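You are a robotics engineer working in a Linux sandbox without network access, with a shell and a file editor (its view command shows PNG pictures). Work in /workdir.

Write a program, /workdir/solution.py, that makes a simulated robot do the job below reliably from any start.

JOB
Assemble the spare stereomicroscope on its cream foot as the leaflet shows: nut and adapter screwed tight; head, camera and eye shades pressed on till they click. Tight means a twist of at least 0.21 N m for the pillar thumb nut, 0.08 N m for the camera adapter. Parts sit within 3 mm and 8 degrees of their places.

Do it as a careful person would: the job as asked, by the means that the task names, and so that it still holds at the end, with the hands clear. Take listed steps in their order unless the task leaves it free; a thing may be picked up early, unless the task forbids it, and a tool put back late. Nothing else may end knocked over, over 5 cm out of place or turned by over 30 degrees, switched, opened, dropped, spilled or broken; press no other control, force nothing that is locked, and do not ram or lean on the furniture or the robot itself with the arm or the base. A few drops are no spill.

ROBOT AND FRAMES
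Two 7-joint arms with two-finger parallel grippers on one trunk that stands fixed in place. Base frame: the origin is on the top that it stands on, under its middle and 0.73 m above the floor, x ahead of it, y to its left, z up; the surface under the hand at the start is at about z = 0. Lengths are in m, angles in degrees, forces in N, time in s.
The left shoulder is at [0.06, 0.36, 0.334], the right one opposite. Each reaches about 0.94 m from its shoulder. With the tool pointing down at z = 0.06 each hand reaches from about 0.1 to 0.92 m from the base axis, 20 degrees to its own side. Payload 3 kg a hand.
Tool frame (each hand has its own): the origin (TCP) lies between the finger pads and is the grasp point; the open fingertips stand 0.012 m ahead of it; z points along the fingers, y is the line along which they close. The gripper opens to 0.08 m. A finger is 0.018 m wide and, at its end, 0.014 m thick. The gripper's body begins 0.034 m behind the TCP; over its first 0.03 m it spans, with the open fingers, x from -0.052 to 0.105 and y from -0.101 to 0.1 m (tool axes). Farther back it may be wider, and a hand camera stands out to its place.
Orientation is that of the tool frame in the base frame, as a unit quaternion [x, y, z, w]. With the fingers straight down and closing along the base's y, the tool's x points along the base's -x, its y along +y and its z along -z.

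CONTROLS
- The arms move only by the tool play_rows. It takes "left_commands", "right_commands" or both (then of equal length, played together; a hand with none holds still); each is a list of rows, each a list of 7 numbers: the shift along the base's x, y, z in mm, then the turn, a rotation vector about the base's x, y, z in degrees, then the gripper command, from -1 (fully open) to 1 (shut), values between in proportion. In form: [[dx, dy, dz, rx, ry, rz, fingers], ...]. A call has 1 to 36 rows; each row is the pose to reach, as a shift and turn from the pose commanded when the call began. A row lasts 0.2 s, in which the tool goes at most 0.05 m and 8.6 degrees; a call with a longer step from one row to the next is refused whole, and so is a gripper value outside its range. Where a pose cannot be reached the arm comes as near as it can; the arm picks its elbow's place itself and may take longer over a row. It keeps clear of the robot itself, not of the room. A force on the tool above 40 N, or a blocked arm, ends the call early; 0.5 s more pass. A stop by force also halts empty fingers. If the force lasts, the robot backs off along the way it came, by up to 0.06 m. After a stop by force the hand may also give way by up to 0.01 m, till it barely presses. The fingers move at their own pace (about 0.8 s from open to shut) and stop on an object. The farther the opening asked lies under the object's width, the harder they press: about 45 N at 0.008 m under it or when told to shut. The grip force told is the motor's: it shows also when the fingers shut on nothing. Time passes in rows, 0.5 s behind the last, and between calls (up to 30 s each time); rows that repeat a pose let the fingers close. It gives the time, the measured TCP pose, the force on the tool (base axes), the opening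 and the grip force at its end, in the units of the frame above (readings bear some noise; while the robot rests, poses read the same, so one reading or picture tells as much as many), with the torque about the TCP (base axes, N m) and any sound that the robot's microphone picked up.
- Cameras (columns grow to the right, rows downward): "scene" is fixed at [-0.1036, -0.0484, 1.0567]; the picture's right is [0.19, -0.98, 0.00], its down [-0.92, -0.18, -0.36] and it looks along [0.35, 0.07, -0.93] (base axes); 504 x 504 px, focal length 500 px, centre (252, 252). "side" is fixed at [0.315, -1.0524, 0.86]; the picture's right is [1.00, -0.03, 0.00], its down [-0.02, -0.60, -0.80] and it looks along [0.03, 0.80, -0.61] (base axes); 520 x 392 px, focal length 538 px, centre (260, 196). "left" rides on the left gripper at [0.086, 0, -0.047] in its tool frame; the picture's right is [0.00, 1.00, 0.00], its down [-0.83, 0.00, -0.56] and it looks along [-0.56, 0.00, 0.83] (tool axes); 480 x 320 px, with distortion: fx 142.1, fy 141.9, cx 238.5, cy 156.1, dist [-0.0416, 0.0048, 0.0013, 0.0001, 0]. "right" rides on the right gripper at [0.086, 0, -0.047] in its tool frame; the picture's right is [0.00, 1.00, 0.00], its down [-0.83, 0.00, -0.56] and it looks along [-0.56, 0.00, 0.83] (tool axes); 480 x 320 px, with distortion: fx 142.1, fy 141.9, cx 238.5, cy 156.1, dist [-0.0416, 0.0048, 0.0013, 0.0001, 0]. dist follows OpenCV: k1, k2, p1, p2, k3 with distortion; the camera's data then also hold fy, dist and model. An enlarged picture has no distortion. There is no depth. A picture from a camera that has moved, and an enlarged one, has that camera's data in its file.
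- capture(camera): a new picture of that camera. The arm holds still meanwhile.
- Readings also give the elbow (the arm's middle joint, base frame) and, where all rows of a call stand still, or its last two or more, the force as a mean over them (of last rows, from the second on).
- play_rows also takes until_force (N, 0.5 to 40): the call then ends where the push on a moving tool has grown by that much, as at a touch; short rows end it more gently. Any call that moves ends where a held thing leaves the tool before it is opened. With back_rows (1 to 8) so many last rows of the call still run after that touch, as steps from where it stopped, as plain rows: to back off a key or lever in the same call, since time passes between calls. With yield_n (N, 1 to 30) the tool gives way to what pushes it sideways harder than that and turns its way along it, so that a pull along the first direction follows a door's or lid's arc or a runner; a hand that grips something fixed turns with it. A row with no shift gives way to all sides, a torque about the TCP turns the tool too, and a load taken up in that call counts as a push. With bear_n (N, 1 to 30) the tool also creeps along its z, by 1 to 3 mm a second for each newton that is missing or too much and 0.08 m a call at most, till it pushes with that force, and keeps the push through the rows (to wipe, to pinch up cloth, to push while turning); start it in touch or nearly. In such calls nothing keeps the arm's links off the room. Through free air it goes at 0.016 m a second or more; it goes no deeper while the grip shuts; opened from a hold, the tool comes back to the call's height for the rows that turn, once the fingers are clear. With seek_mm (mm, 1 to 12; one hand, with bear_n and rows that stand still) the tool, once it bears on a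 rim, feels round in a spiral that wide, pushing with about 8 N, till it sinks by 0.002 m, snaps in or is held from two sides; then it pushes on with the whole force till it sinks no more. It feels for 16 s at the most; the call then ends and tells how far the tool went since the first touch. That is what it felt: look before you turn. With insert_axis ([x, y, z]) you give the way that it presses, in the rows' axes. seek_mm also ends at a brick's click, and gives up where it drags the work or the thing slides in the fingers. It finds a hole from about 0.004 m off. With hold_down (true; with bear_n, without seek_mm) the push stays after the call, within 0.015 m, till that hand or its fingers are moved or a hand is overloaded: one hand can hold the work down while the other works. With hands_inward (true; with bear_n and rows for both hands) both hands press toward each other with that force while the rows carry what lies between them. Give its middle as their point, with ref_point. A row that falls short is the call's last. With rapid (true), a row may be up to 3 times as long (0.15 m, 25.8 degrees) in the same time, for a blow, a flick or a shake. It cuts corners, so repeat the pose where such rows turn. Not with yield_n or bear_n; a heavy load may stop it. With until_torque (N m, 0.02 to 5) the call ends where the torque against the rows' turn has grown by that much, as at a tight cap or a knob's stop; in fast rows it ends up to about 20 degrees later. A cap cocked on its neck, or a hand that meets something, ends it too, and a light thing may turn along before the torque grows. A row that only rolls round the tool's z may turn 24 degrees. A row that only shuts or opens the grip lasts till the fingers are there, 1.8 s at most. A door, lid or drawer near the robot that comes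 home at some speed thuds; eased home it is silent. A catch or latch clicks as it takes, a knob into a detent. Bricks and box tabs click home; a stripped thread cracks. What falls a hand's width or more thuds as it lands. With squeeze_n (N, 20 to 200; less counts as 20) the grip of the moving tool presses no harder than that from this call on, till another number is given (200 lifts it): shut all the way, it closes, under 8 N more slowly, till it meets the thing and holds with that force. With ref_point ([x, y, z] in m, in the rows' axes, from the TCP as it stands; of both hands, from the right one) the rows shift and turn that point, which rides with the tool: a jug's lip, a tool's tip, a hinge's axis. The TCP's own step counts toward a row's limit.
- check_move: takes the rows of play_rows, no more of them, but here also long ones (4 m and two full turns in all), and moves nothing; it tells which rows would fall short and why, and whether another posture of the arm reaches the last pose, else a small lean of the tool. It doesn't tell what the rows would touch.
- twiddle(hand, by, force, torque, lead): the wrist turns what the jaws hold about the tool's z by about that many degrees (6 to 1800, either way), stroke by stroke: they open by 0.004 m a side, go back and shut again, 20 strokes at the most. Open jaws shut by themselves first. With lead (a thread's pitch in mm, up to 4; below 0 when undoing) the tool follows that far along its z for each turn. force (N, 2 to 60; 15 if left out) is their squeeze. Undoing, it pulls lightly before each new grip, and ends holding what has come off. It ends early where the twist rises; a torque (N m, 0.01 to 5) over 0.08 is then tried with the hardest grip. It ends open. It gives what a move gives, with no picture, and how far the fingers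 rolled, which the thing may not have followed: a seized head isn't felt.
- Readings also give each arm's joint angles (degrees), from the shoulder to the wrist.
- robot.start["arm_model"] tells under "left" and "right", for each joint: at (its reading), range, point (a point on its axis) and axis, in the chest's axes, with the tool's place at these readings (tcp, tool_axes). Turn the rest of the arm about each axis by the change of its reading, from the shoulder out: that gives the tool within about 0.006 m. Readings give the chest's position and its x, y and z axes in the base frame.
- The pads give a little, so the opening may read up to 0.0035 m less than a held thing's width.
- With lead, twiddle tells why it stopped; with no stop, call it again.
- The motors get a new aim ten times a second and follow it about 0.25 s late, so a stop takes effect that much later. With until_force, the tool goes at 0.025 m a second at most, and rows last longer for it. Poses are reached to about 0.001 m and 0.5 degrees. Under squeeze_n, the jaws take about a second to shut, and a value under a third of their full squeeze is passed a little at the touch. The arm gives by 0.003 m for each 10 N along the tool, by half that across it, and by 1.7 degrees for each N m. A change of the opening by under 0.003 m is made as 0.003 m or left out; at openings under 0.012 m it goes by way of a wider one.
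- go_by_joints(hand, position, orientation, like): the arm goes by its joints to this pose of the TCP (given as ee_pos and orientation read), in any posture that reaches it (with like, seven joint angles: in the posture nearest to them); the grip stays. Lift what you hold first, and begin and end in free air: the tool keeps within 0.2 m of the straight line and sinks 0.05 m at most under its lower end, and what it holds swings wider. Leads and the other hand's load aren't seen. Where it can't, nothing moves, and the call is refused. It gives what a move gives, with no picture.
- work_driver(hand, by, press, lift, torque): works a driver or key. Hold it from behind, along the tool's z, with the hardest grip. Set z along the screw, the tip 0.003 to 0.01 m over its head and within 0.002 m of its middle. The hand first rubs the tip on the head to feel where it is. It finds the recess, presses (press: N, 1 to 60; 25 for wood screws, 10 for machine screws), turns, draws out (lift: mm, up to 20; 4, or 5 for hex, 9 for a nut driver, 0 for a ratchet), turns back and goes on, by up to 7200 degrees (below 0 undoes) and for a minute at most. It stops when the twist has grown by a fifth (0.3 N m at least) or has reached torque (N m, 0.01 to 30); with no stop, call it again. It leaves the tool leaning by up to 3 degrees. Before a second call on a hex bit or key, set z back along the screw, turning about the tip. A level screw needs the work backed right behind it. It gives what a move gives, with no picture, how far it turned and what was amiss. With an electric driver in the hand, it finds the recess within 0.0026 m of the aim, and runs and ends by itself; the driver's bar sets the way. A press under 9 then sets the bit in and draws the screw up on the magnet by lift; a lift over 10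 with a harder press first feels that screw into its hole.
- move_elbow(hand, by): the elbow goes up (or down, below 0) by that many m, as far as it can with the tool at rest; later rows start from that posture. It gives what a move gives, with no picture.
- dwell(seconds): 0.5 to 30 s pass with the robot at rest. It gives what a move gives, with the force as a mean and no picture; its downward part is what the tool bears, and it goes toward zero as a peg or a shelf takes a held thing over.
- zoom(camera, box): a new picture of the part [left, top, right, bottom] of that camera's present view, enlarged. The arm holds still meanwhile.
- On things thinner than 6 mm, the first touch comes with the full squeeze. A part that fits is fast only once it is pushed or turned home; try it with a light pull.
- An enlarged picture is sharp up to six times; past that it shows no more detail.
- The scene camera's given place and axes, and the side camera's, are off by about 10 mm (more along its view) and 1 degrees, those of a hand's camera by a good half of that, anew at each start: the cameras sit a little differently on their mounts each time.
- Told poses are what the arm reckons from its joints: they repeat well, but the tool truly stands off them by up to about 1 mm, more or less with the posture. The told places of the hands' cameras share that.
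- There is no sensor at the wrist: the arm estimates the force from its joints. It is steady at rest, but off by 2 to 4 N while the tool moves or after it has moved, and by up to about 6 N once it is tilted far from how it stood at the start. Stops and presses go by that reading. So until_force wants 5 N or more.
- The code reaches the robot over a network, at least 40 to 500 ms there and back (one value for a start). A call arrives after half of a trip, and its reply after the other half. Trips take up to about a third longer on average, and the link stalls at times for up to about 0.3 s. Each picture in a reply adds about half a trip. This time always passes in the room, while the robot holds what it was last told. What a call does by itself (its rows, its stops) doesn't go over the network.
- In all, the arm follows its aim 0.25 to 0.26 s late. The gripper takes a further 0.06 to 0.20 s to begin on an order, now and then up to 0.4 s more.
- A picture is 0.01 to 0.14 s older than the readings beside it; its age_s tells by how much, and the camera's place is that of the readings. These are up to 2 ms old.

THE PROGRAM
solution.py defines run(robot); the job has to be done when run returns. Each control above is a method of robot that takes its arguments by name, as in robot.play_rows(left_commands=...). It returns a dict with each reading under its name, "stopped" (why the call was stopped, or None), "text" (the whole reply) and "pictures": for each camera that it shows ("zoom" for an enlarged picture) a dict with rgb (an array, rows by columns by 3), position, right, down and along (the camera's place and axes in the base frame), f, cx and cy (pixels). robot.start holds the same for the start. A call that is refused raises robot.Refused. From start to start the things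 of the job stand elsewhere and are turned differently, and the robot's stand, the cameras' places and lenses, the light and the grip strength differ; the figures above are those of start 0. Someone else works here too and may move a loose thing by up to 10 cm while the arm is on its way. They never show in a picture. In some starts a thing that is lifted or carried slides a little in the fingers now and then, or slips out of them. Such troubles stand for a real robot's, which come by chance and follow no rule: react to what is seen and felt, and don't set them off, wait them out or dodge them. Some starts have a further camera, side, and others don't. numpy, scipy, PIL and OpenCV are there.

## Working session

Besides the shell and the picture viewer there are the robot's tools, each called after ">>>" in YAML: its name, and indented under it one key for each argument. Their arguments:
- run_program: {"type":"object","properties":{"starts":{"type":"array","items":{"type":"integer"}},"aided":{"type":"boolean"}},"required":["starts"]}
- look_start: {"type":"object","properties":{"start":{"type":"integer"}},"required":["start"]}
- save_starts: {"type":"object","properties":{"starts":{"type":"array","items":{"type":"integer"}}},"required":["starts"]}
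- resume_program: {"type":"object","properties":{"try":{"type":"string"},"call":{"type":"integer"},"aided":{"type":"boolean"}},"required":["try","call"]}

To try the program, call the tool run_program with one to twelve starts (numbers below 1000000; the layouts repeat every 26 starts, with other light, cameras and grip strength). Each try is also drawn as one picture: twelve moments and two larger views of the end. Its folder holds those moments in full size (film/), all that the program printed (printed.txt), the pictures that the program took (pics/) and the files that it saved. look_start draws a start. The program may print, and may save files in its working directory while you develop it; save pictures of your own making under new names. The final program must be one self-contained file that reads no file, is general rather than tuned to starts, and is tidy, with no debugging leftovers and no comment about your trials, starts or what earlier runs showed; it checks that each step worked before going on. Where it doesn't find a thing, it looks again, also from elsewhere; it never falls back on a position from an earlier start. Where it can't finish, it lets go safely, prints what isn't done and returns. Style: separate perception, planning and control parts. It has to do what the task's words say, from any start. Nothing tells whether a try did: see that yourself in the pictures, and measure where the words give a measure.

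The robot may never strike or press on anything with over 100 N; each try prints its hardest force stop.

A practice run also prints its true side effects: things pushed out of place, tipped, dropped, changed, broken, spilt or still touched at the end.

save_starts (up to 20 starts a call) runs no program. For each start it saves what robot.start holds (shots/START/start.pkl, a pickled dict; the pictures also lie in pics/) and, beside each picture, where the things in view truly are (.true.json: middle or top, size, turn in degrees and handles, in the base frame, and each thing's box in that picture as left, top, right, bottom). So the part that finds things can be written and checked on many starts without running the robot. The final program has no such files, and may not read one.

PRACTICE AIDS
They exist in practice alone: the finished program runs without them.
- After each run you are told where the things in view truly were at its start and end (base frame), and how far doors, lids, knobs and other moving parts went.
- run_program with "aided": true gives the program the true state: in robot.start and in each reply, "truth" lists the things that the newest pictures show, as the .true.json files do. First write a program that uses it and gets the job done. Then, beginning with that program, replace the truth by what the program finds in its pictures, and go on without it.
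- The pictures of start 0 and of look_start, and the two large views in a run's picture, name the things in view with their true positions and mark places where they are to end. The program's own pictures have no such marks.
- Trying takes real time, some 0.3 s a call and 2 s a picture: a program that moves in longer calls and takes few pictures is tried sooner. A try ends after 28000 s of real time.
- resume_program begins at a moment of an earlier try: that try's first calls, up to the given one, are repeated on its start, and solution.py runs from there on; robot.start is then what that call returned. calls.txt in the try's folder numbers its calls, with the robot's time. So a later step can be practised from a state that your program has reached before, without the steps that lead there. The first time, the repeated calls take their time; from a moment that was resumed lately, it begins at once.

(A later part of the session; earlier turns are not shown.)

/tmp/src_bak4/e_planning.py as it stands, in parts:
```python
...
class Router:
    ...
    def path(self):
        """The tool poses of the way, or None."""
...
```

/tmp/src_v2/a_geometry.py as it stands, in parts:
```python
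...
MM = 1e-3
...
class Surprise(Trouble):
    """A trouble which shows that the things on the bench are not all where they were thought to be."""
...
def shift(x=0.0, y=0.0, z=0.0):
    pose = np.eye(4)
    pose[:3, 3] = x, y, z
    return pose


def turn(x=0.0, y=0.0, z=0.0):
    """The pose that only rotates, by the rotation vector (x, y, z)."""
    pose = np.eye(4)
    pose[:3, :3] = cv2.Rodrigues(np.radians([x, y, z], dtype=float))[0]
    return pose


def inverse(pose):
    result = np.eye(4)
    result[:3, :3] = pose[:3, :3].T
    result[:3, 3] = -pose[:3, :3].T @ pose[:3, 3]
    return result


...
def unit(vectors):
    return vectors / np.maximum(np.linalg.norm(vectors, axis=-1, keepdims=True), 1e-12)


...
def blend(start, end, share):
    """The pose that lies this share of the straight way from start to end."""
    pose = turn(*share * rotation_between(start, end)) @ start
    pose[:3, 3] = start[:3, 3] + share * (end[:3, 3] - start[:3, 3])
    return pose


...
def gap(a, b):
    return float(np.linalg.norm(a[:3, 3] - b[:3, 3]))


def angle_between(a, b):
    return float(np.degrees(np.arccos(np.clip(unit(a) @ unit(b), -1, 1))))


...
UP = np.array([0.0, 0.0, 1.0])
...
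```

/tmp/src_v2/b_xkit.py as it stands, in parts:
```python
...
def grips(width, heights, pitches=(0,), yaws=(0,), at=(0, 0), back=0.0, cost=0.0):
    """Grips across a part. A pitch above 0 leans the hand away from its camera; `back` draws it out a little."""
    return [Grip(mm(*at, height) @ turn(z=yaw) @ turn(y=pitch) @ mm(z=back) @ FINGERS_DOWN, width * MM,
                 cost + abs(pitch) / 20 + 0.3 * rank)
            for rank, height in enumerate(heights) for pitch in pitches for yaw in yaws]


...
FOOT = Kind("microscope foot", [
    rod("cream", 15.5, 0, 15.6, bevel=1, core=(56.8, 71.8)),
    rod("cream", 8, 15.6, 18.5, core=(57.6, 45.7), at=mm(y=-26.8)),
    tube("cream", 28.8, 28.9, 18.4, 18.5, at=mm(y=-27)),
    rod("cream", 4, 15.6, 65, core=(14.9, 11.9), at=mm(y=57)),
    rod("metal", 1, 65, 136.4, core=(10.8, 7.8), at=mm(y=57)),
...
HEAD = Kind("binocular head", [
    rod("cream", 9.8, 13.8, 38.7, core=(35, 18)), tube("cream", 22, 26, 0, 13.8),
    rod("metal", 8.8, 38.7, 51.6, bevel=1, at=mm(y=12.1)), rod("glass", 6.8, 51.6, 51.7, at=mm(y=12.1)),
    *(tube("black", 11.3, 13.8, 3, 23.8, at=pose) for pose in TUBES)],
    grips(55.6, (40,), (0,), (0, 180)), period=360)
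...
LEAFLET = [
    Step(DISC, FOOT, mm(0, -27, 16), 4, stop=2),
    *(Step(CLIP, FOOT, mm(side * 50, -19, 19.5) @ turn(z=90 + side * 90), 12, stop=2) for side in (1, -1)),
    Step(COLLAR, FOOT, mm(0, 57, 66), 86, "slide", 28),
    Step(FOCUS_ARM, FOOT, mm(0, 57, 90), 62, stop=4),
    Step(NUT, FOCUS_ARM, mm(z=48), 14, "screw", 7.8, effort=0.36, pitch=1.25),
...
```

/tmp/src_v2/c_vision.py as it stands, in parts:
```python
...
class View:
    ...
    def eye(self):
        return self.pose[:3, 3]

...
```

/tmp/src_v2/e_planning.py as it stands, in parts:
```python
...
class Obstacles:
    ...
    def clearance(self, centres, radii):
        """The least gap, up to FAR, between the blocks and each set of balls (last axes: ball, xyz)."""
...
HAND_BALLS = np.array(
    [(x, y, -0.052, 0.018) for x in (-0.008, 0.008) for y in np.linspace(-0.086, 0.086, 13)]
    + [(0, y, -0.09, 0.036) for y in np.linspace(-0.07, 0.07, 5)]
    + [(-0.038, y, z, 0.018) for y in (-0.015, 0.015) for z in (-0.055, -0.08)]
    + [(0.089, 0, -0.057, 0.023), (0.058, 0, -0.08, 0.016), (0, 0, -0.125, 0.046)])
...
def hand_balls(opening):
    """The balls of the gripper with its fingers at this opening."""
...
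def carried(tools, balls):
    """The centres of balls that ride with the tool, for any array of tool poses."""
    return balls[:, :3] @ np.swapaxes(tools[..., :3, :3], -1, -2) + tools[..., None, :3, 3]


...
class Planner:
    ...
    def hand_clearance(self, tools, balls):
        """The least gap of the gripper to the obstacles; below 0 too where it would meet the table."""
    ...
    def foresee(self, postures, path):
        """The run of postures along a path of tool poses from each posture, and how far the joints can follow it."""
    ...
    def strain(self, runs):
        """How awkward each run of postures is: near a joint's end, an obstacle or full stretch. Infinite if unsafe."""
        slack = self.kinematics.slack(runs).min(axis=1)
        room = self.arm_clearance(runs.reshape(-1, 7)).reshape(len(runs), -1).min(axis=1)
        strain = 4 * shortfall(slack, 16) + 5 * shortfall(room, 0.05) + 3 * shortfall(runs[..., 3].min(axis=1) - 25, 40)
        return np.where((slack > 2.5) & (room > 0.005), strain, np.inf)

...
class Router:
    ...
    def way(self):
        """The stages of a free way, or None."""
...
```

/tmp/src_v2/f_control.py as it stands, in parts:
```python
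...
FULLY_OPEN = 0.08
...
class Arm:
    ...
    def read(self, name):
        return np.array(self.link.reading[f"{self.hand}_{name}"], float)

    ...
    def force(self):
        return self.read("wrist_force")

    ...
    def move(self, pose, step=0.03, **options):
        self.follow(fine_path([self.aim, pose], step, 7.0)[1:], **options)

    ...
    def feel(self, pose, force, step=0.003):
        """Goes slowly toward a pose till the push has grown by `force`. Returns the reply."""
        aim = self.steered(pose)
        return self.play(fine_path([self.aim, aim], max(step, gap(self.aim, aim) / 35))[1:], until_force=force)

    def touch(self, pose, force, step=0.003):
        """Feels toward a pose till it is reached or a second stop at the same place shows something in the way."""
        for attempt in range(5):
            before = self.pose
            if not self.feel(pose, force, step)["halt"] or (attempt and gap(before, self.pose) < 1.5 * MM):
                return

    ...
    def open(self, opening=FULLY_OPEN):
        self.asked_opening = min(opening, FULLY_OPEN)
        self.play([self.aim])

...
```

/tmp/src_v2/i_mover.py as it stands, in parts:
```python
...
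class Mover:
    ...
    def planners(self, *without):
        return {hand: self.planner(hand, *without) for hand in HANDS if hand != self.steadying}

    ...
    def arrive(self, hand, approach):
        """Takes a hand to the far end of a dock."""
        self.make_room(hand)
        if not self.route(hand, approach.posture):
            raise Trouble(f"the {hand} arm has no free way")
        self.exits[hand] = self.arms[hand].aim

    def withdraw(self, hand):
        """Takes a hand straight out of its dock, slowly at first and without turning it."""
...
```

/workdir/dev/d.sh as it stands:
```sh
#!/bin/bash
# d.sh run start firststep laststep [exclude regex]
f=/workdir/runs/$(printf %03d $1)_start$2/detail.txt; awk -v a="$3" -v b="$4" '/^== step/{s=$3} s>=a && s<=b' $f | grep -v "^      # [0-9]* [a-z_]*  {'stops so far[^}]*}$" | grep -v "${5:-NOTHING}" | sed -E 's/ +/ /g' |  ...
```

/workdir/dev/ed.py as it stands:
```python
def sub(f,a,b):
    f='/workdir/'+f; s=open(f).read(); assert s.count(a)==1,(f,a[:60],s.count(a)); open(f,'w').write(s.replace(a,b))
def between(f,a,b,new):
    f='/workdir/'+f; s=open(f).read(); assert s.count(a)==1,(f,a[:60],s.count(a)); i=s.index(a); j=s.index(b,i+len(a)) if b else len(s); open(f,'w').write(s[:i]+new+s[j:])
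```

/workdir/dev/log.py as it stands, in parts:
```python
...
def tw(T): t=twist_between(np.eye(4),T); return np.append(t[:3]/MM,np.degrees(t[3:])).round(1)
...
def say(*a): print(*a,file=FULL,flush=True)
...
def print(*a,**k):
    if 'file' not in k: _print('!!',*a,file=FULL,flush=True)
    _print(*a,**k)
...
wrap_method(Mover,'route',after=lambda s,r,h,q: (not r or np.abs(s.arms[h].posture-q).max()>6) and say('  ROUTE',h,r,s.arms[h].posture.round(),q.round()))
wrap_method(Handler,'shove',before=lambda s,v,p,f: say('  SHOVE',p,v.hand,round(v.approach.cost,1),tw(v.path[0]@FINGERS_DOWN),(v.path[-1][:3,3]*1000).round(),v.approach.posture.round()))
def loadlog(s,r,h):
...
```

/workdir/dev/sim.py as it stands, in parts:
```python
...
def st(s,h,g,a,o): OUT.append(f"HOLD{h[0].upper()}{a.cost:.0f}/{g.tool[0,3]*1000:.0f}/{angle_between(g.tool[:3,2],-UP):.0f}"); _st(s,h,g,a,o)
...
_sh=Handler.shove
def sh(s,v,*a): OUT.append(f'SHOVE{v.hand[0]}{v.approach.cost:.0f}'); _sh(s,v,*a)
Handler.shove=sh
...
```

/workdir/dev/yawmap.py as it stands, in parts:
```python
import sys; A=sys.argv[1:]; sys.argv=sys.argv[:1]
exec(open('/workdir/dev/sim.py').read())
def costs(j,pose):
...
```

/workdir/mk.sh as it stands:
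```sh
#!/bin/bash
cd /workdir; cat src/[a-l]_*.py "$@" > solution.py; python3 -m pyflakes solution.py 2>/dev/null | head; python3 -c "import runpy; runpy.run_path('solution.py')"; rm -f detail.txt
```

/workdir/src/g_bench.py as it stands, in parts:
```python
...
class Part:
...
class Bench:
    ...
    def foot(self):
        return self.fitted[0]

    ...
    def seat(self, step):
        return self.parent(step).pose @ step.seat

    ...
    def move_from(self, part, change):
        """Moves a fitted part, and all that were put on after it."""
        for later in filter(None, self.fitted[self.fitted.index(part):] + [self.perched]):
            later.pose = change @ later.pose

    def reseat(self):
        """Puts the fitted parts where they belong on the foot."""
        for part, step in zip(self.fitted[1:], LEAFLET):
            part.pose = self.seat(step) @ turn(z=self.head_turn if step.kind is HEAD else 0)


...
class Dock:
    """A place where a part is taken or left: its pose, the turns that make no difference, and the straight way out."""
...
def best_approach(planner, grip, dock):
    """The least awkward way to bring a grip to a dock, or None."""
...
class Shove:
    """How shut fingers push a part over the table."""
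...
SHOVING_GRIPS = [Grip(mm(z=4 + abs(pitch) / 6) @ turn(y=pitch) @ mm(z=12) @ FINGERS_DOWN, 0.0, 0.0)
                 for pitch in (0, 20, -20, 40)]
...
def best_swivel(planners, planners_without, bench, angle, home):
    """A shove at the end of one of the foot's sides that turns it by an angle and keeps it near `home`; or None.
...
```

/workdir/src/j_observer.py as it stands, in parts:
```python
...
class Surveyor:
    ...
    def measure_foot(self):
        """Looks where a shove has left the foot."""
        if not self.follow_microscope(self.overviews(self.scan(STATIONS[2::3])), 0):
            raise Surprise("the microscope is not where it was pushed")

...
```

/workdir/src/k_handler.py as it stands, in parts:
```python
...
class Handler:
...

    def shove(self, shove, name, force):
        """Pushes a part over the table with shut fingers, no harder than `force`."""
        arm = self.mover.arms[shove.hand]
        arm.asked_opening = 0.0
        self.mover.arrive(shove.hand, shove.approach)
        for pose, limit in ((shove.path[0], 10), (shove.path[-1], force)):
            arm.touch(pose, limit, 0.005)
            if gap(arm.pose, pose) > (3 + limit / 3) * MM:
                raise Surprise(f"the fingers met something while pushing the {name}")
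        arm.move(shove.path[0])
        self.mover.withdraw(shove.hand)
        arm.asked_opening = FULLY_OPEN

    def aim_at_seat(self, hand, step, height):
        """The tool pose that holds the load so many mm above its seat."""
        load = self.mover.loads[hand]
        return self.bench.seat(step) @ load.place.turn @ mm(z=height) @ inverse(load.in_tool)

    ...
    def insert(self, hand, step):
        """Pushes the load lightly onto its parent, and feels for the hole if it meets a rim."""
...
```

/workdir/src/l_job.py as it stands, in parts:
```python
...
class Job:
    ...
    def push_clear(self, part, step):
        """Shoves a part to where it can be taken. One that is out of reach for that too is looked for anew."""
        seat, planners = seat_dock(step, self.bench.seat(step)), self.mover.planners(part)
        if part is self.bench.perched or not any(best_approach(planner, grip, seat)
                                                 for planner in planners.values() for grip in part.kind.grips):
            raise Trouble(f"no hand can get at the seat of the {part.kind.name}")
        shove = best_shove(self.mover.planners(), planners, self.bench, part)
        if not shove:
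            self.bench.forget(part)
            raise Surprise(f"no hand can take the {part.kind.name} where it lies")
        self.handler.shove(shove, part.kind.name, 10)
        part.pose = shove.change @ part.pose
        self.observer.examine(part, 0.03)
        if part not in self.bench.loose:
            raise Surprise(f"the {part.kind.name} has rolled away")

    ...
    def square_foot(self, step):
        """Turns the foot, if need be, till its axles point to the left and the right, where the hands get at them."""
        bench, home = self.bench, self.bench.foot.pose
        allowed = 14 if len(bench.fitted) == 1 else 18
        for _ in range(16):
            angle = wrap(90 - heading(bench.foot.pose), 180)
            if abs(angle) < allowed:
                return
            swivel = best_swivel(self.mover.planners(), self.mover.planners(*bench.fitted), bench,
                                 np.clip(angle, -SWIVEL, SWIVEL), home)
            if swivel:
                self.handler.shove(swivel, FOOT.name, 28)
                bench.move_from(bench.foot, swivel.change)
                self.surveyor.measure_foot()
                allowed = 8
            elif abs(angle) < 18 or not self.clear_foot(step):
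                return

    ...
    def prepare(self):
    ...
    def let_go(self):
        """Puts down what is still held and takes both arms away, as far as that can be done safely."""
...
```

```bash
cd /workdir && W=230 dev/d.sh 63 20 0 0 | grep -E "SHOVE|feel|follow|!!|#|loose" | cut -c1-230 | head -60; echo; grep -n -E "passed its limit" runs/063_start0/detail.txt runs/063_start20/detail.txt | cut -c1-200;  W=230 dev/d.sh 63 0 0 0 | grep -E "SHOVE|feel|follow|!!|#|loose" | cut -c1-200 | head
```

```text
loose 18 [('stage disc', 201, 31), ('zoom ring', 620, -72), ('eye shade', 220, -162), ('stage clip', 192, 112), ('light ring', 462, -282), ('stop collar', 285, 478), ('camera', 331, -249), ('stage clip', 204, 367), ('focus wheel',
 SHOVE microscope foot right 2.4 [251.5 115.1 18.6 -26.1 7. 148. ] [252. 186. 19.] [ 72. 17. 0. 131. -31. 41. -53.]
 feel 125 10 free [ 0.1 0.2 -0.6 -0. -0.1 -0.1] [-1.5 -0.2 0. ]
 feel 126 28 HALT [ 43.5 39.3 16.4 5. 0.2 -14. ] [-2.4 0.4 -1.7]
 feel 127 28 HALT [ 40.7 37.4 15. 4.1 0.3 -11.7] [-1.8 0.1 -1.1]
 feel 128 28 HALT [38. 33.8 14. 3.3 0.3 -9. ] [-2.2 0.6 -0.7]
 feel 129 28 HALT [32.9 29.9 12.1 2.2 0.1 -6.3] [-2.8 0.3 -0.8]
 feel 130 28 HALT [30.4 27.6 10.9 1.7 -0.1 -4.4] [-3. -0.7 0. ]
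!! stage disc: the fingers met something while pushing the microscope foot
follow True [338.1 212.9 0. 0. 0. 152.6]
loose 18 [('camera adapter', 465, -71)] missing [] top [-0.05 -0.61 0.73 0.74] easel [array([477.9, 222.6, 0.1])]
 SHOVE microscope foot right 0.1 [426.5 292.2 16. 0. 0. 0. ] [419. 223. 16.] [60. 51. 1. 74. -1. 56. 61.]
 feel 195 10 free [ 0. 0.2 0.2 -0. 0. -0.2] [-1.1 -0.2 0. ]
 feel 196 28 free [-2. 2.1 -1.5 -0.4 -0.1 0. ] [ 4.3 6.1 -0.3]
follow True [318.7 178.5 0. 0. 0. 137. ]
 SHOVE microscope foot right 0.1 [290.2 287. 18.6 -5.2 19.5 29.7] [354. 253. 19.] [65. 49. 3. 75. 10. 73. 33.]
 feel 232 10 free [-0. 0.7 -0.3 -0. 0.1 -0. ] [ 0.3 0. -0.9]
 feel 233 28 HALT [12.1 11.8 0.6 0.3 -0.1 -2.5] [-1. -1. -0.5]
 feel 234 28 free [ 4.9 5.5 -1.5 -0.3 0.1 -0.3] [-10.3 9.1 11.2]
follow True [339.1 153.3 0. 0. -0. 118.9]
 SHOVE microscope foot right 1.0 [218.1 134.3 18.6 5.2 -19.5 29.7] [262. 189. 19.] [ 83. 15. -12. 140. -44. 15. 83.]
 feel 272 10 free [-0.2 -0.4 -0.2 -0.2 -0.1 0.1] [-0.8 -0.2 -0.7]
 feel 273 28 HALT [ 35.5 -29.6 -11.7 -4.5 -0.2 -11.9] [-1.9 0.3 -0.2]
 feel 274 28 HALT [ 34.1 -27.2 -11.1 -3.7 0.1 -10.3] [-2.4 -0.2 -0.3]
 feel 275 28 HALT [ 28.1 -20.6 -9.7 -2.7 0.2 -6.9] [-2.1 0.4 -0.6]
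 # 276 play_rows stopped in row 5 (right hand): the force on the tool passed its limit at 40 N (the readings are from after the stop); the commanded pose is now the measured one {}
 feel 276 28 HALT [ 23.5 -14.8 -8.8 -1.7 0. -5.3] [-3.6 -2. -0.6]
 feel 277 28 HALT [12.8 -2.4 -5.7 -0.9 0.4 -2.1] [-0.4 0. -0.1]
!! stage disc: the fingers met something while pushing the microscope foot
follow True [359.4 164.9 0. 0. -0. 103.7]
loose 18 [('camera adapter', 465, -71)] missing [] top [-0.05 -0.61 0.73 0.74] easel [array([477.9, 222.6, 0.1])]
 v40 find_loose stage disc [ 1.1 1.8 -0.3 0. -0. -0. ] 0.92 
 v41 find_loose stage disc [-0. -0. 0.1 -0. 0. -0. ] 0.94 
 feel 344 8 free [ 0.2 0.3 -0.6 -0.3 -0.2 0. ] [-0.1 -0.1 -0.3]
 feel 357 7 HALT [ 0.3 0.1 0.3 -0. -0. 0.2] [-0.8 -0.3 -1. ]
 feel 358 7 HALT [ 0.2 -0. 0.3 0.1 0.2 0.1] [-0.7 -0.3 -1.1]

runs/063_start0/detail.txt:12:      # 106 play_rows stopped in row 8 (right hand): the force on the tool passed its limit at 40 N (the readings are from after the stop); the commanded pose is now the 
runs/063_start20/detail.txt:33:      # 276 play_rows stopped in row 5 (right hand): the force on the tool passed its limit at 40 N (the readings are from after the stop); the commanded pose is now the
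runs/063_start20/detail.txt:543:      # 960 play_rows stopped in row 10 (left hand): the force on the tool passed its limit at 42 N (the readings are from after the stop); the commanded pose is now th
runs/063_start20/detail.txt:544:!! camera adapter: the left arm was held up: stopped in row 10 (left hand): the force on the tool passed its limit at 42 N (the readings are from after the stop); the c
loose 18 [('stage disc', 321, 276), ('zoom ring', 322, -235), ('camera', 405, -372), ('eye shade', 451, -122), ('stage clip', 400, 358), ('binocular head', 294, -129), ('zoom objective', 210, -288), (
 SHOVE microscope foot right 0.0 [251.5 87. 15.9 0. -0. 90. ] [298. 124. 16.] [ 66. 12. 1. 140. -0. 28. -23.]
 feel 105 10 free [-0.9 -0.9 -0.9 0. 0.2 -0. ] [-0.6 -0.8 -0.1]
 # 106 play_rows stopped in row 8 (right hand): the force on the tool passed its limit at 40 N (the readings are from after the stop); the commanded pose is now the measured one {}
 feel 106 28 HALT [26.5 23.7 -0.7 -0.1 0.1 -8.6] [-2.7 -2.2 1.5]
 feel 107 28 free [ 1. 4.5 2.1 -0.2 0.1 -0.3] [-13.8 0.4 1. ]
follow True [399.5 82.9 0. -0. -0. -86.3]
 v24 find_loose stage disc [ 1.9 0.1 -0.2 -0. 0. -0. ] 0.96 
 v25 find_loose stage disc [-0.2 -0.1 -0.4 -0. 0. -0. ] 0.95 
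 feel 146 8 free [-0.4 -0.4 -0.2 -0. -0. 0. ] [ 0.9 -0.4 1.9]
```

```bash
cd /workdir && export OMP_NUM_THREADS=1 OPENBLAS_NUM_THREADS=1 && cat > dev/swv.py <<'E'

# development only: turns the foot, then stops
def _run(s):
    s.prepare(); b=s.bench; home=b.foot.pose
    for i,(angle,rise) in enumerate([(-20,5),(-20,5),(-20,8),(-20,8),(20,5),(20,5),(20,8),(20,8),(-20,3),(-20,3),(-20,3)]):
        v=best_swivel(s.mover.planners(),s.mover.planners(*b.fitted),b,angle,home)
        if not v: continue
        arm=s.mover.arms[v.hand]; arm.asked_opening=0; s.mover.arrive(v.hand,v.approach); arm.touch(v.path[0],10,.005); F=[]
        end=shift(z=rise*MM)@v.path[-1]
        for k in range(5):
            r=arm.feel(end,28,.005); F.append((int(bool(r['halt'])),*arm.force.round().astype(int).tolist()))
            if not r['halt']: break
        arm.move(v.path[0]); s.mover.withdraw(v.hand); arm.asked_opening=FULLY_OPEN
        b.move_from(b.foot,v.change); e=tw(b.foot.pose)[[0,1,5]]
        s.surveyor.measure_foot(); way=unit(v.path[-1][:3,3]-v.path[0][:3,3])
        print(rise,v.hand,'lean %.2f y.way %.2f'%(v.path[0][:3,2]@way,abs(v.path[0][:3,1]@way)),'miss',tw(b.foot.pose)[[0,1,5]]-e,F)
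    s.let_go()
Job.run=_run
E
./mk.sh dev/log.py dev/swv.py
```

```text
(no output)
```

>>> run_program:
  starts: [20]
  aided: true

```text
start 20: the program ran to its end; ended at 654 s after 469 calls; force stops 7, the hardest at 40 N; side effects: none; picture: runs/064_start20/film.png
truly, at the start (base frame, m): microscope foot middle [0.334, 0.201, 0.076], turned 159.0 degrees; stage disc middle [0.202, 0.032, 0.005], turned -31.0 degrees; stage clip middle [0.204, 0.367, 0.009], turned -24.0 degrees; stage clip middle [0.193, 0.113, 0.009], turned 22.0 degrees; stop collar middle [0.286, 0.478, 0.012], turned 158.0 degrees; focus arm middle [0.38, 0.491, 0.024], turned 176.0 degrees; blue focus wheel middle [0.348, 0.369, 0.01], turned 155.0 degrees; blue focus wheel middle [0.475, 0.483, 0.01], turned 54.0 degrees; yellow-banded light ring middle [0.462, -0.284, 0.018], turned 40.0 degrees; zoom objective middle [0.349, -0.168, 0.044], turned 169.0 degrees; ribbed zoom ring middle [0.623, -0.073, 0.01], turned 95.0 degrees; eyepiece middle [0.292, 0.022, 0.025], turned -7.0 degrees; eyepiece middle [0.387, -0.076, 0.025], turned 60.0 degrees; pillar thumb nut middle [0.125, 0.472, 0.01], turned 114.0 degrees; binocular head middle [0.402, 0.023, 0.035], turned -3.0 degrees; camera adapter middle [0.465, -0.073, 0.015], turned -164.0 degrees
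truly, at the end (base frame, m): microscope foot middle [0.231, 0.193, 0.076], turned 153.0 degrees; stage disc middle [0.202, 0.032, 0.005], turned -31.0 degrees; stage clip middle [0.204, 0.367, 0.009], turned -24.0 degrees; stage clip middle [0.13, 0.146, 0.009], turned -63.0 degrees; stop collar middle [0.286, 0.478, 0.012], turned 158.0 degrees; focus arm middle [0.38, 0.491, 0.024], turned 176.0 degrees; blue focus wheel middle [0.348, 0.369, 0.01], turned 155.0 degrees; blue focus wheel middle [0.475, 0.483, 0.01], turned 54.0 degrees; yellow-banded light ring middle [0.462, -0.284, 0.018], turned 40.0 degrees; zoom objective middle [0.349, -0.168, 0.044], turned 169.0 degrees; ribbed zoom ring middle [0.623, -0.073, 0.01], turned 95.0 degrees; eyepiece middle [0.292, 0.022, 0.025], turned -7.0 degrees; eyepiece middle [0.387, -0.076, 0.025], turned 60.0 degrees; pillar thumb nut middle [0.125, 0.472, 0.01], turned 114.0 degrees; binocular head middle [0.402, 0.023, 0.035], turned -3.0 degrees; camera adapter middle [0.465, -0.073, 0.015], turned -164.0 degrees
5 right lean -0.17 y.way 0.87 miss [0.3 0.8 3.4] [(0, -8, -11, 0)]
5 right lean 0.00 y.way 0.96 miss [ -1.7 -10.2   4.4] [(0, 10, 6, -4)]
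8 left lean 0.30 y.way 0.49 miss [-12.2  -4.   10.6] [(1, 0, -2, -1), (1, 0, -2, 1), (1, -2, 1, 6), (1, -3, -1, -1), (1, -2, -2, 1)]
8 left lean -0.32 y.way 0.36 miss [ 9.3 -5.   6.2] [(1, 0, 0, 0), (1, -2, -2, 0), (1, -3, 0, 3), (1, 0, 1, 0), (0, 15, 7, 11)]
5 right lean -0.18 y.way 0.86 miss [ 4.5  2.7 -0.2] [(1, 0, -1, 0), (1, -1, -1, 1), (1, 0, 0, 1), (1, 0, -1, 0), (0, 5, -10, 4)]
5 right lean 0.26 y.way 0.66 miss [-9.8 -2.2 -5.2] [(0, 7, 8, -3)]
8 left lean 0.18 y.way 0.84 miss [ 9.5 -0.9 -7. ] [(1, 0, -2, -1), (1, -1, -2, 0), (1, -2, -1, 3), (1, -2, -1, 0), (0, 7, -10, 17)]
8 right lean 0.24 y.way 0.70 miss [ 5.2  3.  -3.3] [(0, 12, -3, 1)]
3 right lean -0.21 y.way 0.78 miss [ 3.3 -8.4  4.5] [(0, 3, 12, 2)]
calls 469 t 653.7 cpu 85
```

```bash
cd /workdir && export OMP_NUM_THREADS=1 OPENBLAS_NUM_THREADS=1 && cat > dev/swv.py <<'E'

# development only: turns the foot, then stops
_ba=best_approach
def _run(s):
    global best_approach
    s.prepare(); b=s.bench; home=b.foot.pose
    def bp(planners, planners_without, contact, way, change):
        base=np.degrees(np.arctan2(way[1],way[0]))+90
        headings, found = np.array([turn(z=base+angle) for angle in (0,180)]), []
        for room, grip, hand in itertools.product((0.024,), SHOVING_GRIPS[:3], planners):
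            start, planner = shift(*contact - room * way), planners_without[hand]
            touching = shift(*contact - 0.014 * way) @ headings @ grip.tool
            paths = [[blend(start @ choice @ grip.tool, change @ tool, share) for share in np.linspace(0, 1, 7)] for choice, tool in zip(headings, touching)]
            free = ((planner.hand_clearance(paths, hand_balls(0.0)).min(axis=1) > 2 * MM) & (planners[hand].hand_clearance(touching, HAND_BALLS) > 2 * MM))
            dock = Dock(start, list(headings[free]), UP, 0.1, 0.0, hull=start[None, :3, 3] + 0.01 * UP)
            approach = free.any() and best_approach(planners[hand], grip, dock)
            if approach:
                path = next(path for path, choice in zip(paths, headings) if np.allclose(choice, approach.turn))
                runs, (count,) = planner.foresee(approach.inner[None], path)
                cost = approach.cost + planner.strain(runs)[0]
                if count == len(path) and cost < np.inf: found.append((cost, Shove(hand, approach, path, change)))
        return min(found, key=lambda option: option[0], default=(0, None))[1]
    globals()['best_push']=bp
    for i,angle in enumerate([-20]*5+[20]*5):
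        v=best_swivel(s.mover.planners(),s.mover.planners(*b.fitted),b,angle,home)
        if not v: print('none'); continue
        arm=s.mover.arms[v.hand]; arm.asked_opening=0; s.mover.arrive(v.hand,v.approach); arm.touch(v.path[0],10,.005); F=[]
        for k in range(5):
            r=arm.feel(v.path[-1],28,.005); F.append((int(bool(r['halt'])),*arm.force.round().astype(int).tolist()))
            if not r['halt']: break
        arm.move(v.path[0]); s.mover.withdraw(v.hand); arm.asked_opening=FULLY_OPEN; rel=(inverse(b.foot.pose)@v.path[0])[:2,3]*1000
        b.move_from(b.foot,v.change); e=tw(b.foot.pose)[[0,1,5]]
        s.surveyor.measure_foot()
        print(v.hand,rel.round(),'tilt %.0f'%angle_between(v.path[0][:3,2],-UP),'at',tw(b.foot.pose)[[0,1,5]],'miss',tw(b.foot.pose)[[0,1,5]]-e,F)
    s.let_go()
Job.run=_run
E
./mk.sh dev/log.py dev/swv.py
```

```text
(no output)
```

>>> run_program:
  starts: [20]
  aided: true

```text
start 20: the program ran to its end; ended at 284 s after 202 calls; force stops 0; side effects: none; picture: runs/065_start20/film.png
truly, at the start (base frame, m): microscope foot middle [0.334, 0.201, 0.076], turned 159.0 degrees; stage disc middle [0.202, 0.032, 0.005], turned -31.0 degrees; stage clip middle [0.204, 0.367, 0.009], turned -24.0 degrees; stage clip middle [0.193, 0.113, 0.009], turned 22.0 degrees; stop collar middle [0.286, 0.478, 0.012], turned 158.0 degrees; focus arm middle [0.38, 0.491, 0.024], turned 176.0 degrees; blue focus wheel middle [0.348, 0.369, 0.01], turned 155.0 degrees; blue focus wheel middle [0.475, 0.483, 0.01], turned 54.0 degrees; yellow-banded light ring middle [0.462, -0.284, 0.018], turned 40.0 degrees; zoom objective middle [0.349, -0.168, 0.044], turned 169.0 degrees; ribbed zoom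 ring middle [0.623, -0.073, 0.01], turned 95.0 degrees; eyepiece middle [0.292, 0.022, 0.025], turned -7.0 degrees; eyepiece middle [0.387, -0.076, 0.025], turned 60.0 degrees; pillar thumb nut middle [0.125, 0.472, 0.01], turned 114.0 degrees; binocular head middle [0.402, 0.023, 0.035], turned -3.0 degrees; camera adapter middle [0.465, -0.073, 0.015], turned -164.0 degrees
truly, at the end (base frame, m): microscope foot middle [0.341, 0.152, 0.076], turned 128.0 degrees; stage disc middle [0.202, 0.032, 0.005], turned -31.0 degrees; stage clip middle [0.204, 0.367, 0.009], turned -24.0 degrees; stage clip middle [0.193, 0.113, 0.009], turned 22.0 degrees; stop collar middle [0.286, 0.478, 0.012], turned 158.0 degrees; focus arm middle [0.38, 0.491, 0.024], turned 176.0 degrees; blue focus wheel middle [0.348, 0.369, 0.01], turned 155.0 degrees; blue focus wheel middle [0.475, 0.483, 0.01], turned 54.0 degrees; yellow-banded light ring middle [0.462, -0.284, 0.018], turned 40.0 degrees; zoom objective middle [0.349, -0.168, 0.044], turned 169.0 degrees; ribbed zoom ring middle [0.623, -0.073, 0.01], turned 95.0 degrees; eyepiece middle [0.292, 0.022, 0.025], turned -7.0 degrees; eyepiece middle [0.387, -0.076, 0.025], turned 60.0 degrees; pillar thumb nut middle [0.125, 0.472, 0.01], turned 114.0 degrees; binocular head middle [0.402, 0.023, 0.035], turned -3.0 degrees; camera adapter middle [0.465, -0.073, 0.015], turned -164.0 degrees
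right [ -38. -111.] tilt 20 at [319.4 170.2 144.9] miss [ 1.8 -5.   5.5] [(0, 3, 8, 0)]
right [ 96. -60.] tilt 20 at [339.6 151.9 128.5] miss [-1.9  3.8  3.6] [(0, -11, 8, 9)]
none
none
none
none
none
none
none
none
calls 202 t 284.1 cpu 64
```

```bash
cd /workdir && export OMP_NUM_THREADS=1 OPENBLAS_NUM_THREADS=1 && python3 - <<'E'
import sys; sys.path.insert(0,'dev')
from ed import *
between('src/k_handler.py','    def shove(self, shove, name, force):','    def aim_at_seat','''    def shove(self, shove, part, force):
        """Pushes a part over the table with shut fingers, no harder than `force`. Returns where it should be then."""
        arm, start, end = self.mover.arms[shove.hand], shove.path[0], shove.path[-1]
        arm.asked_opening = 0.0
        self.mover.arrive(shove.hand, shove.approach)
        arm.touch(start, 10, 0.005)
        if gap(arm.pose, start) > 6 * MM:
            raise Surprise(f"the fingers met something on their way behind the {part.kind.name}")
        arm.touch(end, force, 0.005)
        done = 1 - gap(arm.pose, end) / gap(start, end)
        arm.move(start)
        self.mover.withdraw(shove.hand)
        arm.asked_opening = FULLY_OPEN
        return blend(part.pose, shove.change @ part.pose, done)

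''')
sub('src/l_job.py','''        self.handler.shove(shove, part.kind.name, 10)
        part.pose = shove.change @ part.pose
''','''        part.pose = self.handler.shove(shove, part, 10)
''')
sub('src/l_job.py','''                self.handler.shove(swivel, FOOT.name, 28)
                bench.move_from(bench.foot, swivel.change)
''','''                bench.foot.pose = self.handler.shove(swivel, bench.foot, 26)
                bench.reseat()
''')
sub('src/l_job.py',"for _ in range(16):","for _ in range(20):")
sub('dev/log.py',"say('  SHOVE',p,","say('  SHOVE',p.kind.name,")
sub('dev/sim.py',"; _sh(s,v,*a)","; return _sh(s,v,*a)")
E
./mk.sh dev/log.py; W=190 dev/d.sh 63 20 3 4 | cut -c1-190 | head -70
```

```text
== step 3 stop collar call 433 t 608.6 foot [359.5 163.5 104.4] head 0.0
 pick left [285. 478. 12.] up 1.00 grip [ 0. 0. 26. -32.9 32.9 85.6] cost 5.6 1.9 1.6 [-26. -2. -14. 158. 20. 64. 13.] [ 21. -11. 4. 146. 27. 81. 27.]
 ROUTE left True [-18. -2. -22. 158. 20. 64. 13.] [-26. -2. -14. 158. 20. 64. 13.]
 v64 find_loose stop collar [ 0. 0.2 -0.1 -0. 0. 0.4] 0.61 
 v64 bears_out stop collar [ 0. 0. -0.2 -0. 0. 0. ] 0.61 col 0.92
 v65 find_loose stop collar [-0.1 0.3 0.1 0. 0. 0. ] 0.6 
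 v65 bears_out stop collar [-0. 0. -0. 0. 0. 0.] 0.58 col 0.88
 feel 444 8 free [-0.7 -0.8 0. -0.3 -0.1 0.1] [ 0.1 -0.6 -0.9]
 closed 445 35.9 41.1
 v66 find_load stop collar [ 0.3 -0.3 0.6 0. 0.2 -0. ] 0.53 
 v66 find_load stop collar [ 0.9 -0.2 0.1 0. 1.9 0. ] 0.63 
 v66 find_load stop collar [ 0.9 -0.2 0.1 0. 1.9 0. ] 0.63 
 v66 find_load stop collar [ 0.9 -0.2 0.1 0. 1.9 0. ] 0.63 
 LOAD 66 stop collar [ 0.9 -0.2 0.1 0. 1.9 0. ] truth-est [-0.5 -0.8 -0.3]
 v67 find_assembly assembly [ 1.3 0.1 0. -0. -0. -0. ] 0.68 
 v67 find_assembly assembly [ 2.2 0.2 0. -0. 0. -0.5] 0.77 
 v67 find_fitted microscope foot [-0.1 -0.2 0.2 -0.1 -0. 0. ] 0.78 
 v68 find_load stop collar [-0. -0. 0. 0. 0. 0.] 0.63 
 v68 find_load stop collar [ 0.9 -0.2 0.1 0. 1.8 0.1] 0.63 
 v68 find_load stop collar [ 0.9 -0.2 0.1 0. 1.8 0.1] 0.63 
 v68 find_load stop collar [ 0.9 -0.2 0.1 0. 1.8 0.1] 0.63 
 LOAD 68 stop collar [ 0.9 -0.2 0.1 0. 1.9 0. ] truth-est [-0.6 -0.1 -1. ]
 v69 find_fitted microscope foot [-0.2 -0.3 -0.1 -0. -0. -0.1] 0.72 
 feel 456 7 free [-0.3 -0.4 28.4 -0.1 0.1 -0.3] [-3. -0.9 0.8]
 v70 find_fitted microscope foot [-0. -0.5 -0.5 -0.1 0.1 0.1] 0.51 
 v70 find_on_seat stop collar [-0.2 -0.1 0.2 0.5 -0.3 -0.3] 0.68 
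 v70 bears_out stop collar [ 0. -0. 0. 0. 0. -0.] 0.66 col 0.78
 ON SEAT stop collar [-0.2 0.4 4.2 0.5 -0.3 -0.3]
!! stop collar: the stop collar sits 4 mm high and 0 degrees off
 pick right [304. 151. 82.] up 1.00 grip [ 0. 0. 26. -39.8 39.8 83.5] cost 5.2 1.8 0.9 [ 49. 33. 5. 88. 29. 100. 35.] [ 49. 33. 5. 88. 28. 100. 35.]
 v71 find_fitted microscope foot [ 0.6 0.3 -0.3 0.2 -0.1 0.2] 0.56 
 v71 find_on_seat stop collar [ 0. -0.3 -1.3 -0.8 0.2 -0.6] 0.82 
 v71 bears_out stop collar [ 0. 0. -0. 0. -0. 0.] 0.82 col 0.81
 ON SEAT stop collar [-0.3 0.4 4.7 -0.8 0.2 -0.6]
 v72 find_fitted microscope foot [-0.2 0. 0.2 -0.1 -0.2 0. ] 0.35 
 v72 find_on_seat stop collar [-0.2 -0.2 1.4 -0.2 0.1 -0.6] 0.69 
 v72 bears_out stop collar [ 0. -0. 0. -0. -0. -0.] 0.7 col 0.89
 ON SEAT stop collar [-1.4 0.6 3.4 -0.2 0.1 -0.6]
 feel 470 8 free [ 0.1 -0.1 -0.1 0.1 0. 0.2] [0.9 0.3 2. ]
 closed 471 35.9 40.8
 v73 find_load stop collar [-0.4 -0.6 0.2 0. -0.1 0. ] 0.49 
 v73 find_load stop collar [-1.5 -0.8 0.5 0.3 1.7 -0.2] 0.61 
 v73 find_load stop collar [-1.5 -0.8 0.5 0.3 1.6 -0.2] 0.61 
 v73 find_load stop collar [ -4.1 -0.4 2.6 0.1 -11.1 -0.2] 0.59 
 LOAD 73 stop collar [-1.5 -0.8 0.5 0.3 1.6 -0.2] truth-est [-1.4 0.9 -0.4]
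 v74 find_assembly assembly [ 0.1 -0.2 0.1 -0. -0. 0. ] 0.77 
 v74 find_assembly assembly [ 0.1 -0.2 0.1 -0. -0. 0.1] 0.77 
 v74 find_fitted microscope foot [-0. 0.1 0.1 -0.1 -0.1 0. ] 0.79 
 v75 find_load stop collar [-0. -0. -0. 0.1 0.2 -0. ] 0.63 
 v75 find_load stop collar [-1.5 -0.8 0.4 0.4 1.9 -0.1] 0.66 
 v75 find_load stop collar [-1.5 -0.8 0.4 0.4 1.8 -0.1] 0.63 
 v75 find_load stop collar [ -3.6 -0.5 2.5 -0. -11.5 -0.1] 0.65 
 LOAD 75 stop collar [-1.5 -0.8 0.4 0.4 1.8 -0.2] truth-est [-1.6 0.6 -0.2]
 v76 find_fitted microscope foot [-0.1 0.2 0.2 -0.2 -0.2 0.2] 0.7 
 feel 481 7 HALT [ 0.1 -0.5 67.8 -0. -0.2 0.2] [-1.1 0.1 -1.3]
 feel 482 7 free [ 0.3 -0.4 28.5 -0.1 -0.1 -0. ] [-3.2 -3.6 2.1]
 v77 find_fitted microscope foot [ 0. 0.1 -0.2 0.1 0. -0.1] 0.57 
 v77 find_on_seat stop collar [ 0. -0.1 -0.8 -1. 0. -0.9] 0.76 
 v77 bears_out stop collar [ 0. 0. -0. 0. -0.1 -0.1] 0.74 col 0.90
 ON SEAT stop collar [ 0. 0.4 1.2 -1. 0. -0.9]
== step 4 focus arm call 485 t 691.1 foot [359.2 165.5 104.2] head 0.0
 pick left [379. 490. 24.] up 1.00 grip [ 0. -36. 33. 11.8 11.8 -89.4] cost 1.1 0.3 0.1 [-17. -8. -7. 162. 22. 35. 43.] [ 33. -23. -2. 155. 11. 59. 39.]
 v78 find_loose focus arm [ 0.3 1.2 -0. -0.1 0. 0.1] 0.61 
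 v78 bears_out focus arm [-0. -0. 0.1 -0.1 0. 0. ] 0.61 col 0.92
 v79 find_loose focus arm [-0. -0. 0. -0. 0. 0.] 0.29 
 v79 bears_out focus arm [ 0.2 0.1 0.1 -0. 0. -0.2] 0.04 col 0.23
!! focus arm: the focus arm is not where it was
follow False [359.2 165.5 0.1 0.1 -0.3 104.2]
 ROUTE left True [ -20. -4. -12. 142. -2. 41. -176.] [ -27. -4. -5. 143. -1. 41. -177.]
 EXAM focus arm [86, 87, 88] up [0. 0. 1.] [409. 579. 24.]
```

```bash
cd /workdir && W=220 dev/d.sh 63 20 12 12 | cut -c1-220 | head -70
```

```text
== step 12 camera adapter call 819 t 1376.7 foot [361. 164.8 104.1] head 0.0
 pick left [465. -71. 14.] up -0.00 grip [ 3.9 0. 22. 0. 75. 0. ] cost 5.6 1.0 0.8 [ 39. 28. 5. 112. 15. 48. -129.] [ 72. -24. -10. 163. -81. 83. -41.]
 v147 find_loose camera adapter [ 0.5 -0.2 -0. 0. -0. -4.3] 0.49 
 v147 bears_out camera adapter [-0. 0. -0.1 0. -0. -0.1] 0.49 col 0.84
 v148 find_loose camera adapter [ 0.2 -0.1 -0.1 0. -0. 0.7] 0.51 
 v148 bears_out camera adapter [ 0.2 0. 0.1 0. -0. 0. ] 0.52 col 0.80
 feel 829 8 free [-0.1 -0.3 0.1 -0.1 0. 0.2] [-0.5 0.4 -0.7]
 closed 830 28.7 41.1
 # 831 play_rows stopped in row 5 (left hand): the held thing left the tool; the commanded pose is now the measured one {}
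!! camera adapter: the left arm was held up: stopped in row 5 (left hand): the held thing left the tool; the commanded pose is now the measured one
follow False [361. 164.8 0. 0. 0. 104.1]
 EXAM camera adapter [155, 156, 157] up [ 1. 0. -0.] [468. -72. 14.]
loose 6 [('camera adapter', 468, -72)] missing [] top [-0.05 -0.61 0.73 0.74] easel [array([477.9, 222.6, 0.1])]
 pick right [468. -72. 14.] up -0.00 grip [ 4. 0. 21. 0. 90. 0.] cost 7.1 0.7 1.9 [ 30. 14. 5. 138. -2. 29. -159.] [ 89. 12. -16. 130. -113. 70. -33.]
 v158 find_loose camera adapter [ 0.4 0.9 0. -0. 0. 1.2] 0.56 
 v158 bears_out camera adapter [ 0.1 0. 0.1 -0. 0. 0. ] 0.56 col 0.89
 v159 find_loose camera adapter [ 0.1 0. 0. -0. 0. -0.3] 0.51 
 v159 bears_out camera adapter [ 0.2 0.1 0.2 -0. 0. -0.1] 0.51 col 0.85
 feel 916 8 free [-0.1 0.1 0.5 -0.2 0.4 0. ] [-1.2 0.4 0.9]
 closed 917 28.2 41.4
 v160 find_load camera adapter [ 0.4 -0.5 0.7 0. -0.3 -0.1] 0.36 
 v160 find_load camera adapter [ 3.1 -0.4 -0.3 0. 2.2 0.2] 0.45 
 v160 find_load camera adapter [ 1. -0.8 1.1 0. -0.4 -0.2] 0.66 
 v160 find_load camera adapter [-0.1 -0.3 6.6 0. 23. -0. ] 0.4 
 LOAD 160 camera adapter [ 1. -0.8 1.1 0. -0.4 -0.2] truth-est [-1.7 0.1 -0.5]
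 v161 find_assembly assembly [-0.1 -0.2 0. 0. -0. -0. ] 0.42 
 v161 find_fitted binocular head [ 0.6 0.4 0. 0. 0. -0.4] 0.73 
 v161 find_fitted binocular head [ 0.6 0.4 0. 0. 0. -0.4] 0.73 
 v162 find_load camera adapter [ 0. 0. -0.1 0. -0.2 -0.1] 0.65 
 v162 find_load camera adapter [ 3.5 -0.4 -0.6 0. 2.4 0.1] 0.41 
 v162 find_load camera adapter [ 1.1 -0.8 1. 0. -0.7 -0.3] 0.65 
 v162 find_load camera adapter [ 1.1 -0.6 6. 0. 22.8 0. ] 0.42 
 LOAD 162 camera adapter [ 1.1 -0.8 1.1 0. -0.7 -0.3] truth-est [-1.7 1. -0.6]
 v163 find_fitted binocular head [0.3 0.4 0.4 0.1 0. 0.7] 0.58 
 feel 932 7 HALT [ 0.2 -0.3 3.6 0.2 -0.5 0.4] [-4.4 2.6 -0.1]
 feel 933 7 HALT [ 0.3 -0.3 3.6 0.2 -0.2 0.5] [-3.6 2.3 -0.1]
 v164 find_fitted binocular head [-0.5 -0.4 0.2 0.1 0. 0.5] 0.77 
 v164 find_fitted binocular head [-0.5 -0.4 0.2 0.1 0. 0.5] 0.77 
 v164 find_on_seat camera adapter [-0. 0.1 -0.1 -0.1 -0.1 -0. ] 0.71 
 v164 bears_out camera adapter [-0. -0. 0. -0. 0. 0.] 0.71 col 0.99
 ON SEAT camera adapter [ 0.5 0.6 3.9 -0.1 -0.1 -0. ]
 steady right [-38. 0. 25. 0. -90. 0.] 1.3 [ 24. 24. 10. 131. 104. 79. -157.]
 feel 943 7 free [ 0.2 -0.2 0.3 -0. -0.1 0.1] [-0.7 1. 0.2]
 closed 944 57.5 40.8
 screw left 0.1 [ 31. -31. 1. 152. 0. 59. -45.]
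 v165 find_fitted binocular head [ 2. 2. -0.2 -0. 0. 0.9] 0.59 
 v165 find_fitted binocular head [ 2. 2. -0.2 -0. 0. 0.9] 0.59 
 v165 find_on_seat camera adapter [-0.4 0.2 -1.6 0. -0.6 0. ] 0.58 
 v165 bears_out camera adapter [ 0. -0.1 -0.2 -0. 0. 0. ] 0.57 col 0.99
 ON SEAT camera adapter [ 1.1 0.2 2.4 0. -0.6 0. ]
 v166 find_fitted binocular head [ 0. -0.2 -0.2 -0.1 0. -0. ] 0.61 
 v166 find_fitted binocular head [ 0. -0.2 -0.2 -0.1 0. -0. ] 0.61 
 v166 find_on_seat camera adapter [ 0.2 -0.2 -0.1 -0. -0.7 -0. ] 0.55 
 v166 bears_out camera adapter [-0. 0. 0. 0. -0. -0.] 0.55 col 0.99
 ON SEAT camera adapter [ 0.8 0.1 1.9 -0. -0.7 -0. ]
 feel 951 8 free [-0.5 0.3 -0.3 0.1 -0. -0. ] [-0.8 -2.2 -2.6]
 # 953 twiddle {'fingers rolled': 160.0, 'strokes': 2}
 stroke [ 0.7 -1.1 0.6 -0.2 -0.6 159.9] 45.2 [ 40. -24. -10. 159. -6. 45. -118.] 8
 # 955 twiddle {'fingers rolled': 160.0, 'strokes': 2}
 stroke [ 2. -0.7 0.4 -0.1 -0.2 160. ] 45.2 [ 42. -24. -11. 159. -7. 46. -124.] 9
 # 957 twiddle {'fingers rolled': 160.0, 'strokes': 2}
 stroke [ -0.1 2. 0.5 -0.1 1. 160. ] 45.6 [ 41. -24. -10. 158. -8. 46. -125.] 8
 # 959 twiddle {'fingers rolled': 160.0, 'strokes': 2}
 stroke [ -0.6 3.4 -0.8 0.2 0.8 159.8] 45.6 [ 41. -24. -11. 158. -7. 47. -125.] 8
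 # 960 play_rows stopped in row 10 (left hand): the force on the tool passed its limit at 42 N (the readings are from after the stop); the commanded pose is now the measured one {}
!! camera adapter: the left arm was held up: stopped in row 10 (left hand): the force on the tool passed its limit at 42 N (the readings are from after the stop); the commanded pose is now the measured one
 ROUTE left True [10. -3. -4. 98. 1. 98. 6.] [-2. -4. 7. 98. 2. 98. 5.]
 ROUTE right True [-1. -2. -4. 96. -1. 99. -5.] [ 6. -2. -11. 96. -2. 99. -5.]
follow False [361. 164.8 0. 0. 0. 104.1]
loose 5 [] missing [] top [-0.05 -0.61 0.73 0.74] easel [array([477.9, 222.6, 0.1])]
```

```bash
cd /workdir && export OMP_NUM_THREADS=1 OPENBLAS_NUM_THREADS=1 && cat > t_x.py <<'E'
import sys; sys.argv=sys.argv[:1]
exec(open('/workdir/dev/sim.py').read())
O=Obstacles(Part(HEAD,np.eye(4)).blocks); st=LEAFLET[12]
for h in (27,30,33):
  g=grips(28.5,(h,))[0]
  for op in (.034,.0385,.042,.0455):
    B=hand_balls(op); T=np.array([st.seat@turn(z=a)@g.tool for a in range(0,360,5)])
    print(h,op,(O.clearance(carried(T,B),B[:,3]).min()*1000).round(1))
E
python3 t_x.py; for r in runs/06[3]_start0 runs/056_start14 runs/05[0-7]_*; do [ -f $r/detail.txt ] && { echo $r $(awk '/== step 12/,/== step 13/' $r/detail.txt | grep -E "stroke " | sed -E 's/.*stroke \[([^]]*)\] ([0-9.]+).*/\2/' | tr '\n' ' '); }; done 2>/dev/null | head; grep -l "passed its limit" runs/*/detail.txt | tail -20 | while read f; do echo $f $(grep -B3 "passed its limit" $f | grep -c stroke); done;  W=220 dev/d.sh 63 20 12 12 | cut -c1-200 | tail -n +70 | grep -E "stroke|#|steady|screw|ON SEAT"
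```

```text
27 0.034 3.3
27 0.0385 1.2
27 0.042 -0.3
27 0.0455 -1.9
30 0.034 4.5
30 0.0385 2.5
30 0.042 1.0
30 0.0455 -0.6
33 0.034 5.7
33 0.0385 3.7
33 0.042 2.2
33 0.0455 0.6
runs/063_start0 45.5 44.9 45.8 45.5 44.9 0.0 45.5
runs/056_start14 45.1 44.5 45.1 45.1 44.8 45.1
runs/051_start27 45.6 44.7 45.4 45.4 46.0 45.8 45.6
runs/051_start30 45.4 45.4 45.0 46.0 45.4 46.2
runs/051_start34 45.5 45.2 45.2 45.5 45.0 45.8
runs/054_start14
runs/055_start14
runs/056_start14 45.1 44.5 45.1 45.1 44.8 45.1
runs/057_start16 45.5 45.6 46.1 45.4 45.6 44.1
runs/030_start0/detail.txt 0
runs/045_start33/detail.txt 0
runs/060_start20/detail.txt 0
runs/062_start20/detail.txt 0
runs/063_start0/detail.txt 0
runs/063_start20/detail.txt 3
runs/064_start20/detail.txt 0
 steady right [-38. 0. 25. 0. -80. 0.] 1.2 [ 36. 18. -0. 132. 103. 72. -151.]
 screw left 0.1 [ 32. -31. -0. 152. -1. 59. -59.]
 ON SEAT camera adapter [ 1.3 -0.1 1.1 -0.2 -0.5 -0. ]
 ON SEAT camera adapter [ 1.1 0.2 0.6 -0.3 -0.5 0. ]
 # 1029 twiddle {'fingers rolled': 160.0, 'strokes': 2}
 stroke [ 1.7 -1.5 0.8 0.3 -0. 160.2] 45.4 [ 41. -24. -10. 159. -6. 45. -120.] 8
 # 1031 twiddle the twist at the wrist rose to the torque asked for {'fingers rolled': 131.0, 'strokes': 3}
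 stroke [ 4.3 0. -1.4 -0.3 -1.3 165.2] 45.7 [ 43. -25. -12. 160. -7. 44. -130.] 18
 ON SEAT camera adapter [ 0.1 -1.2 0.7 -0.5 -0.2 -0. ]
```

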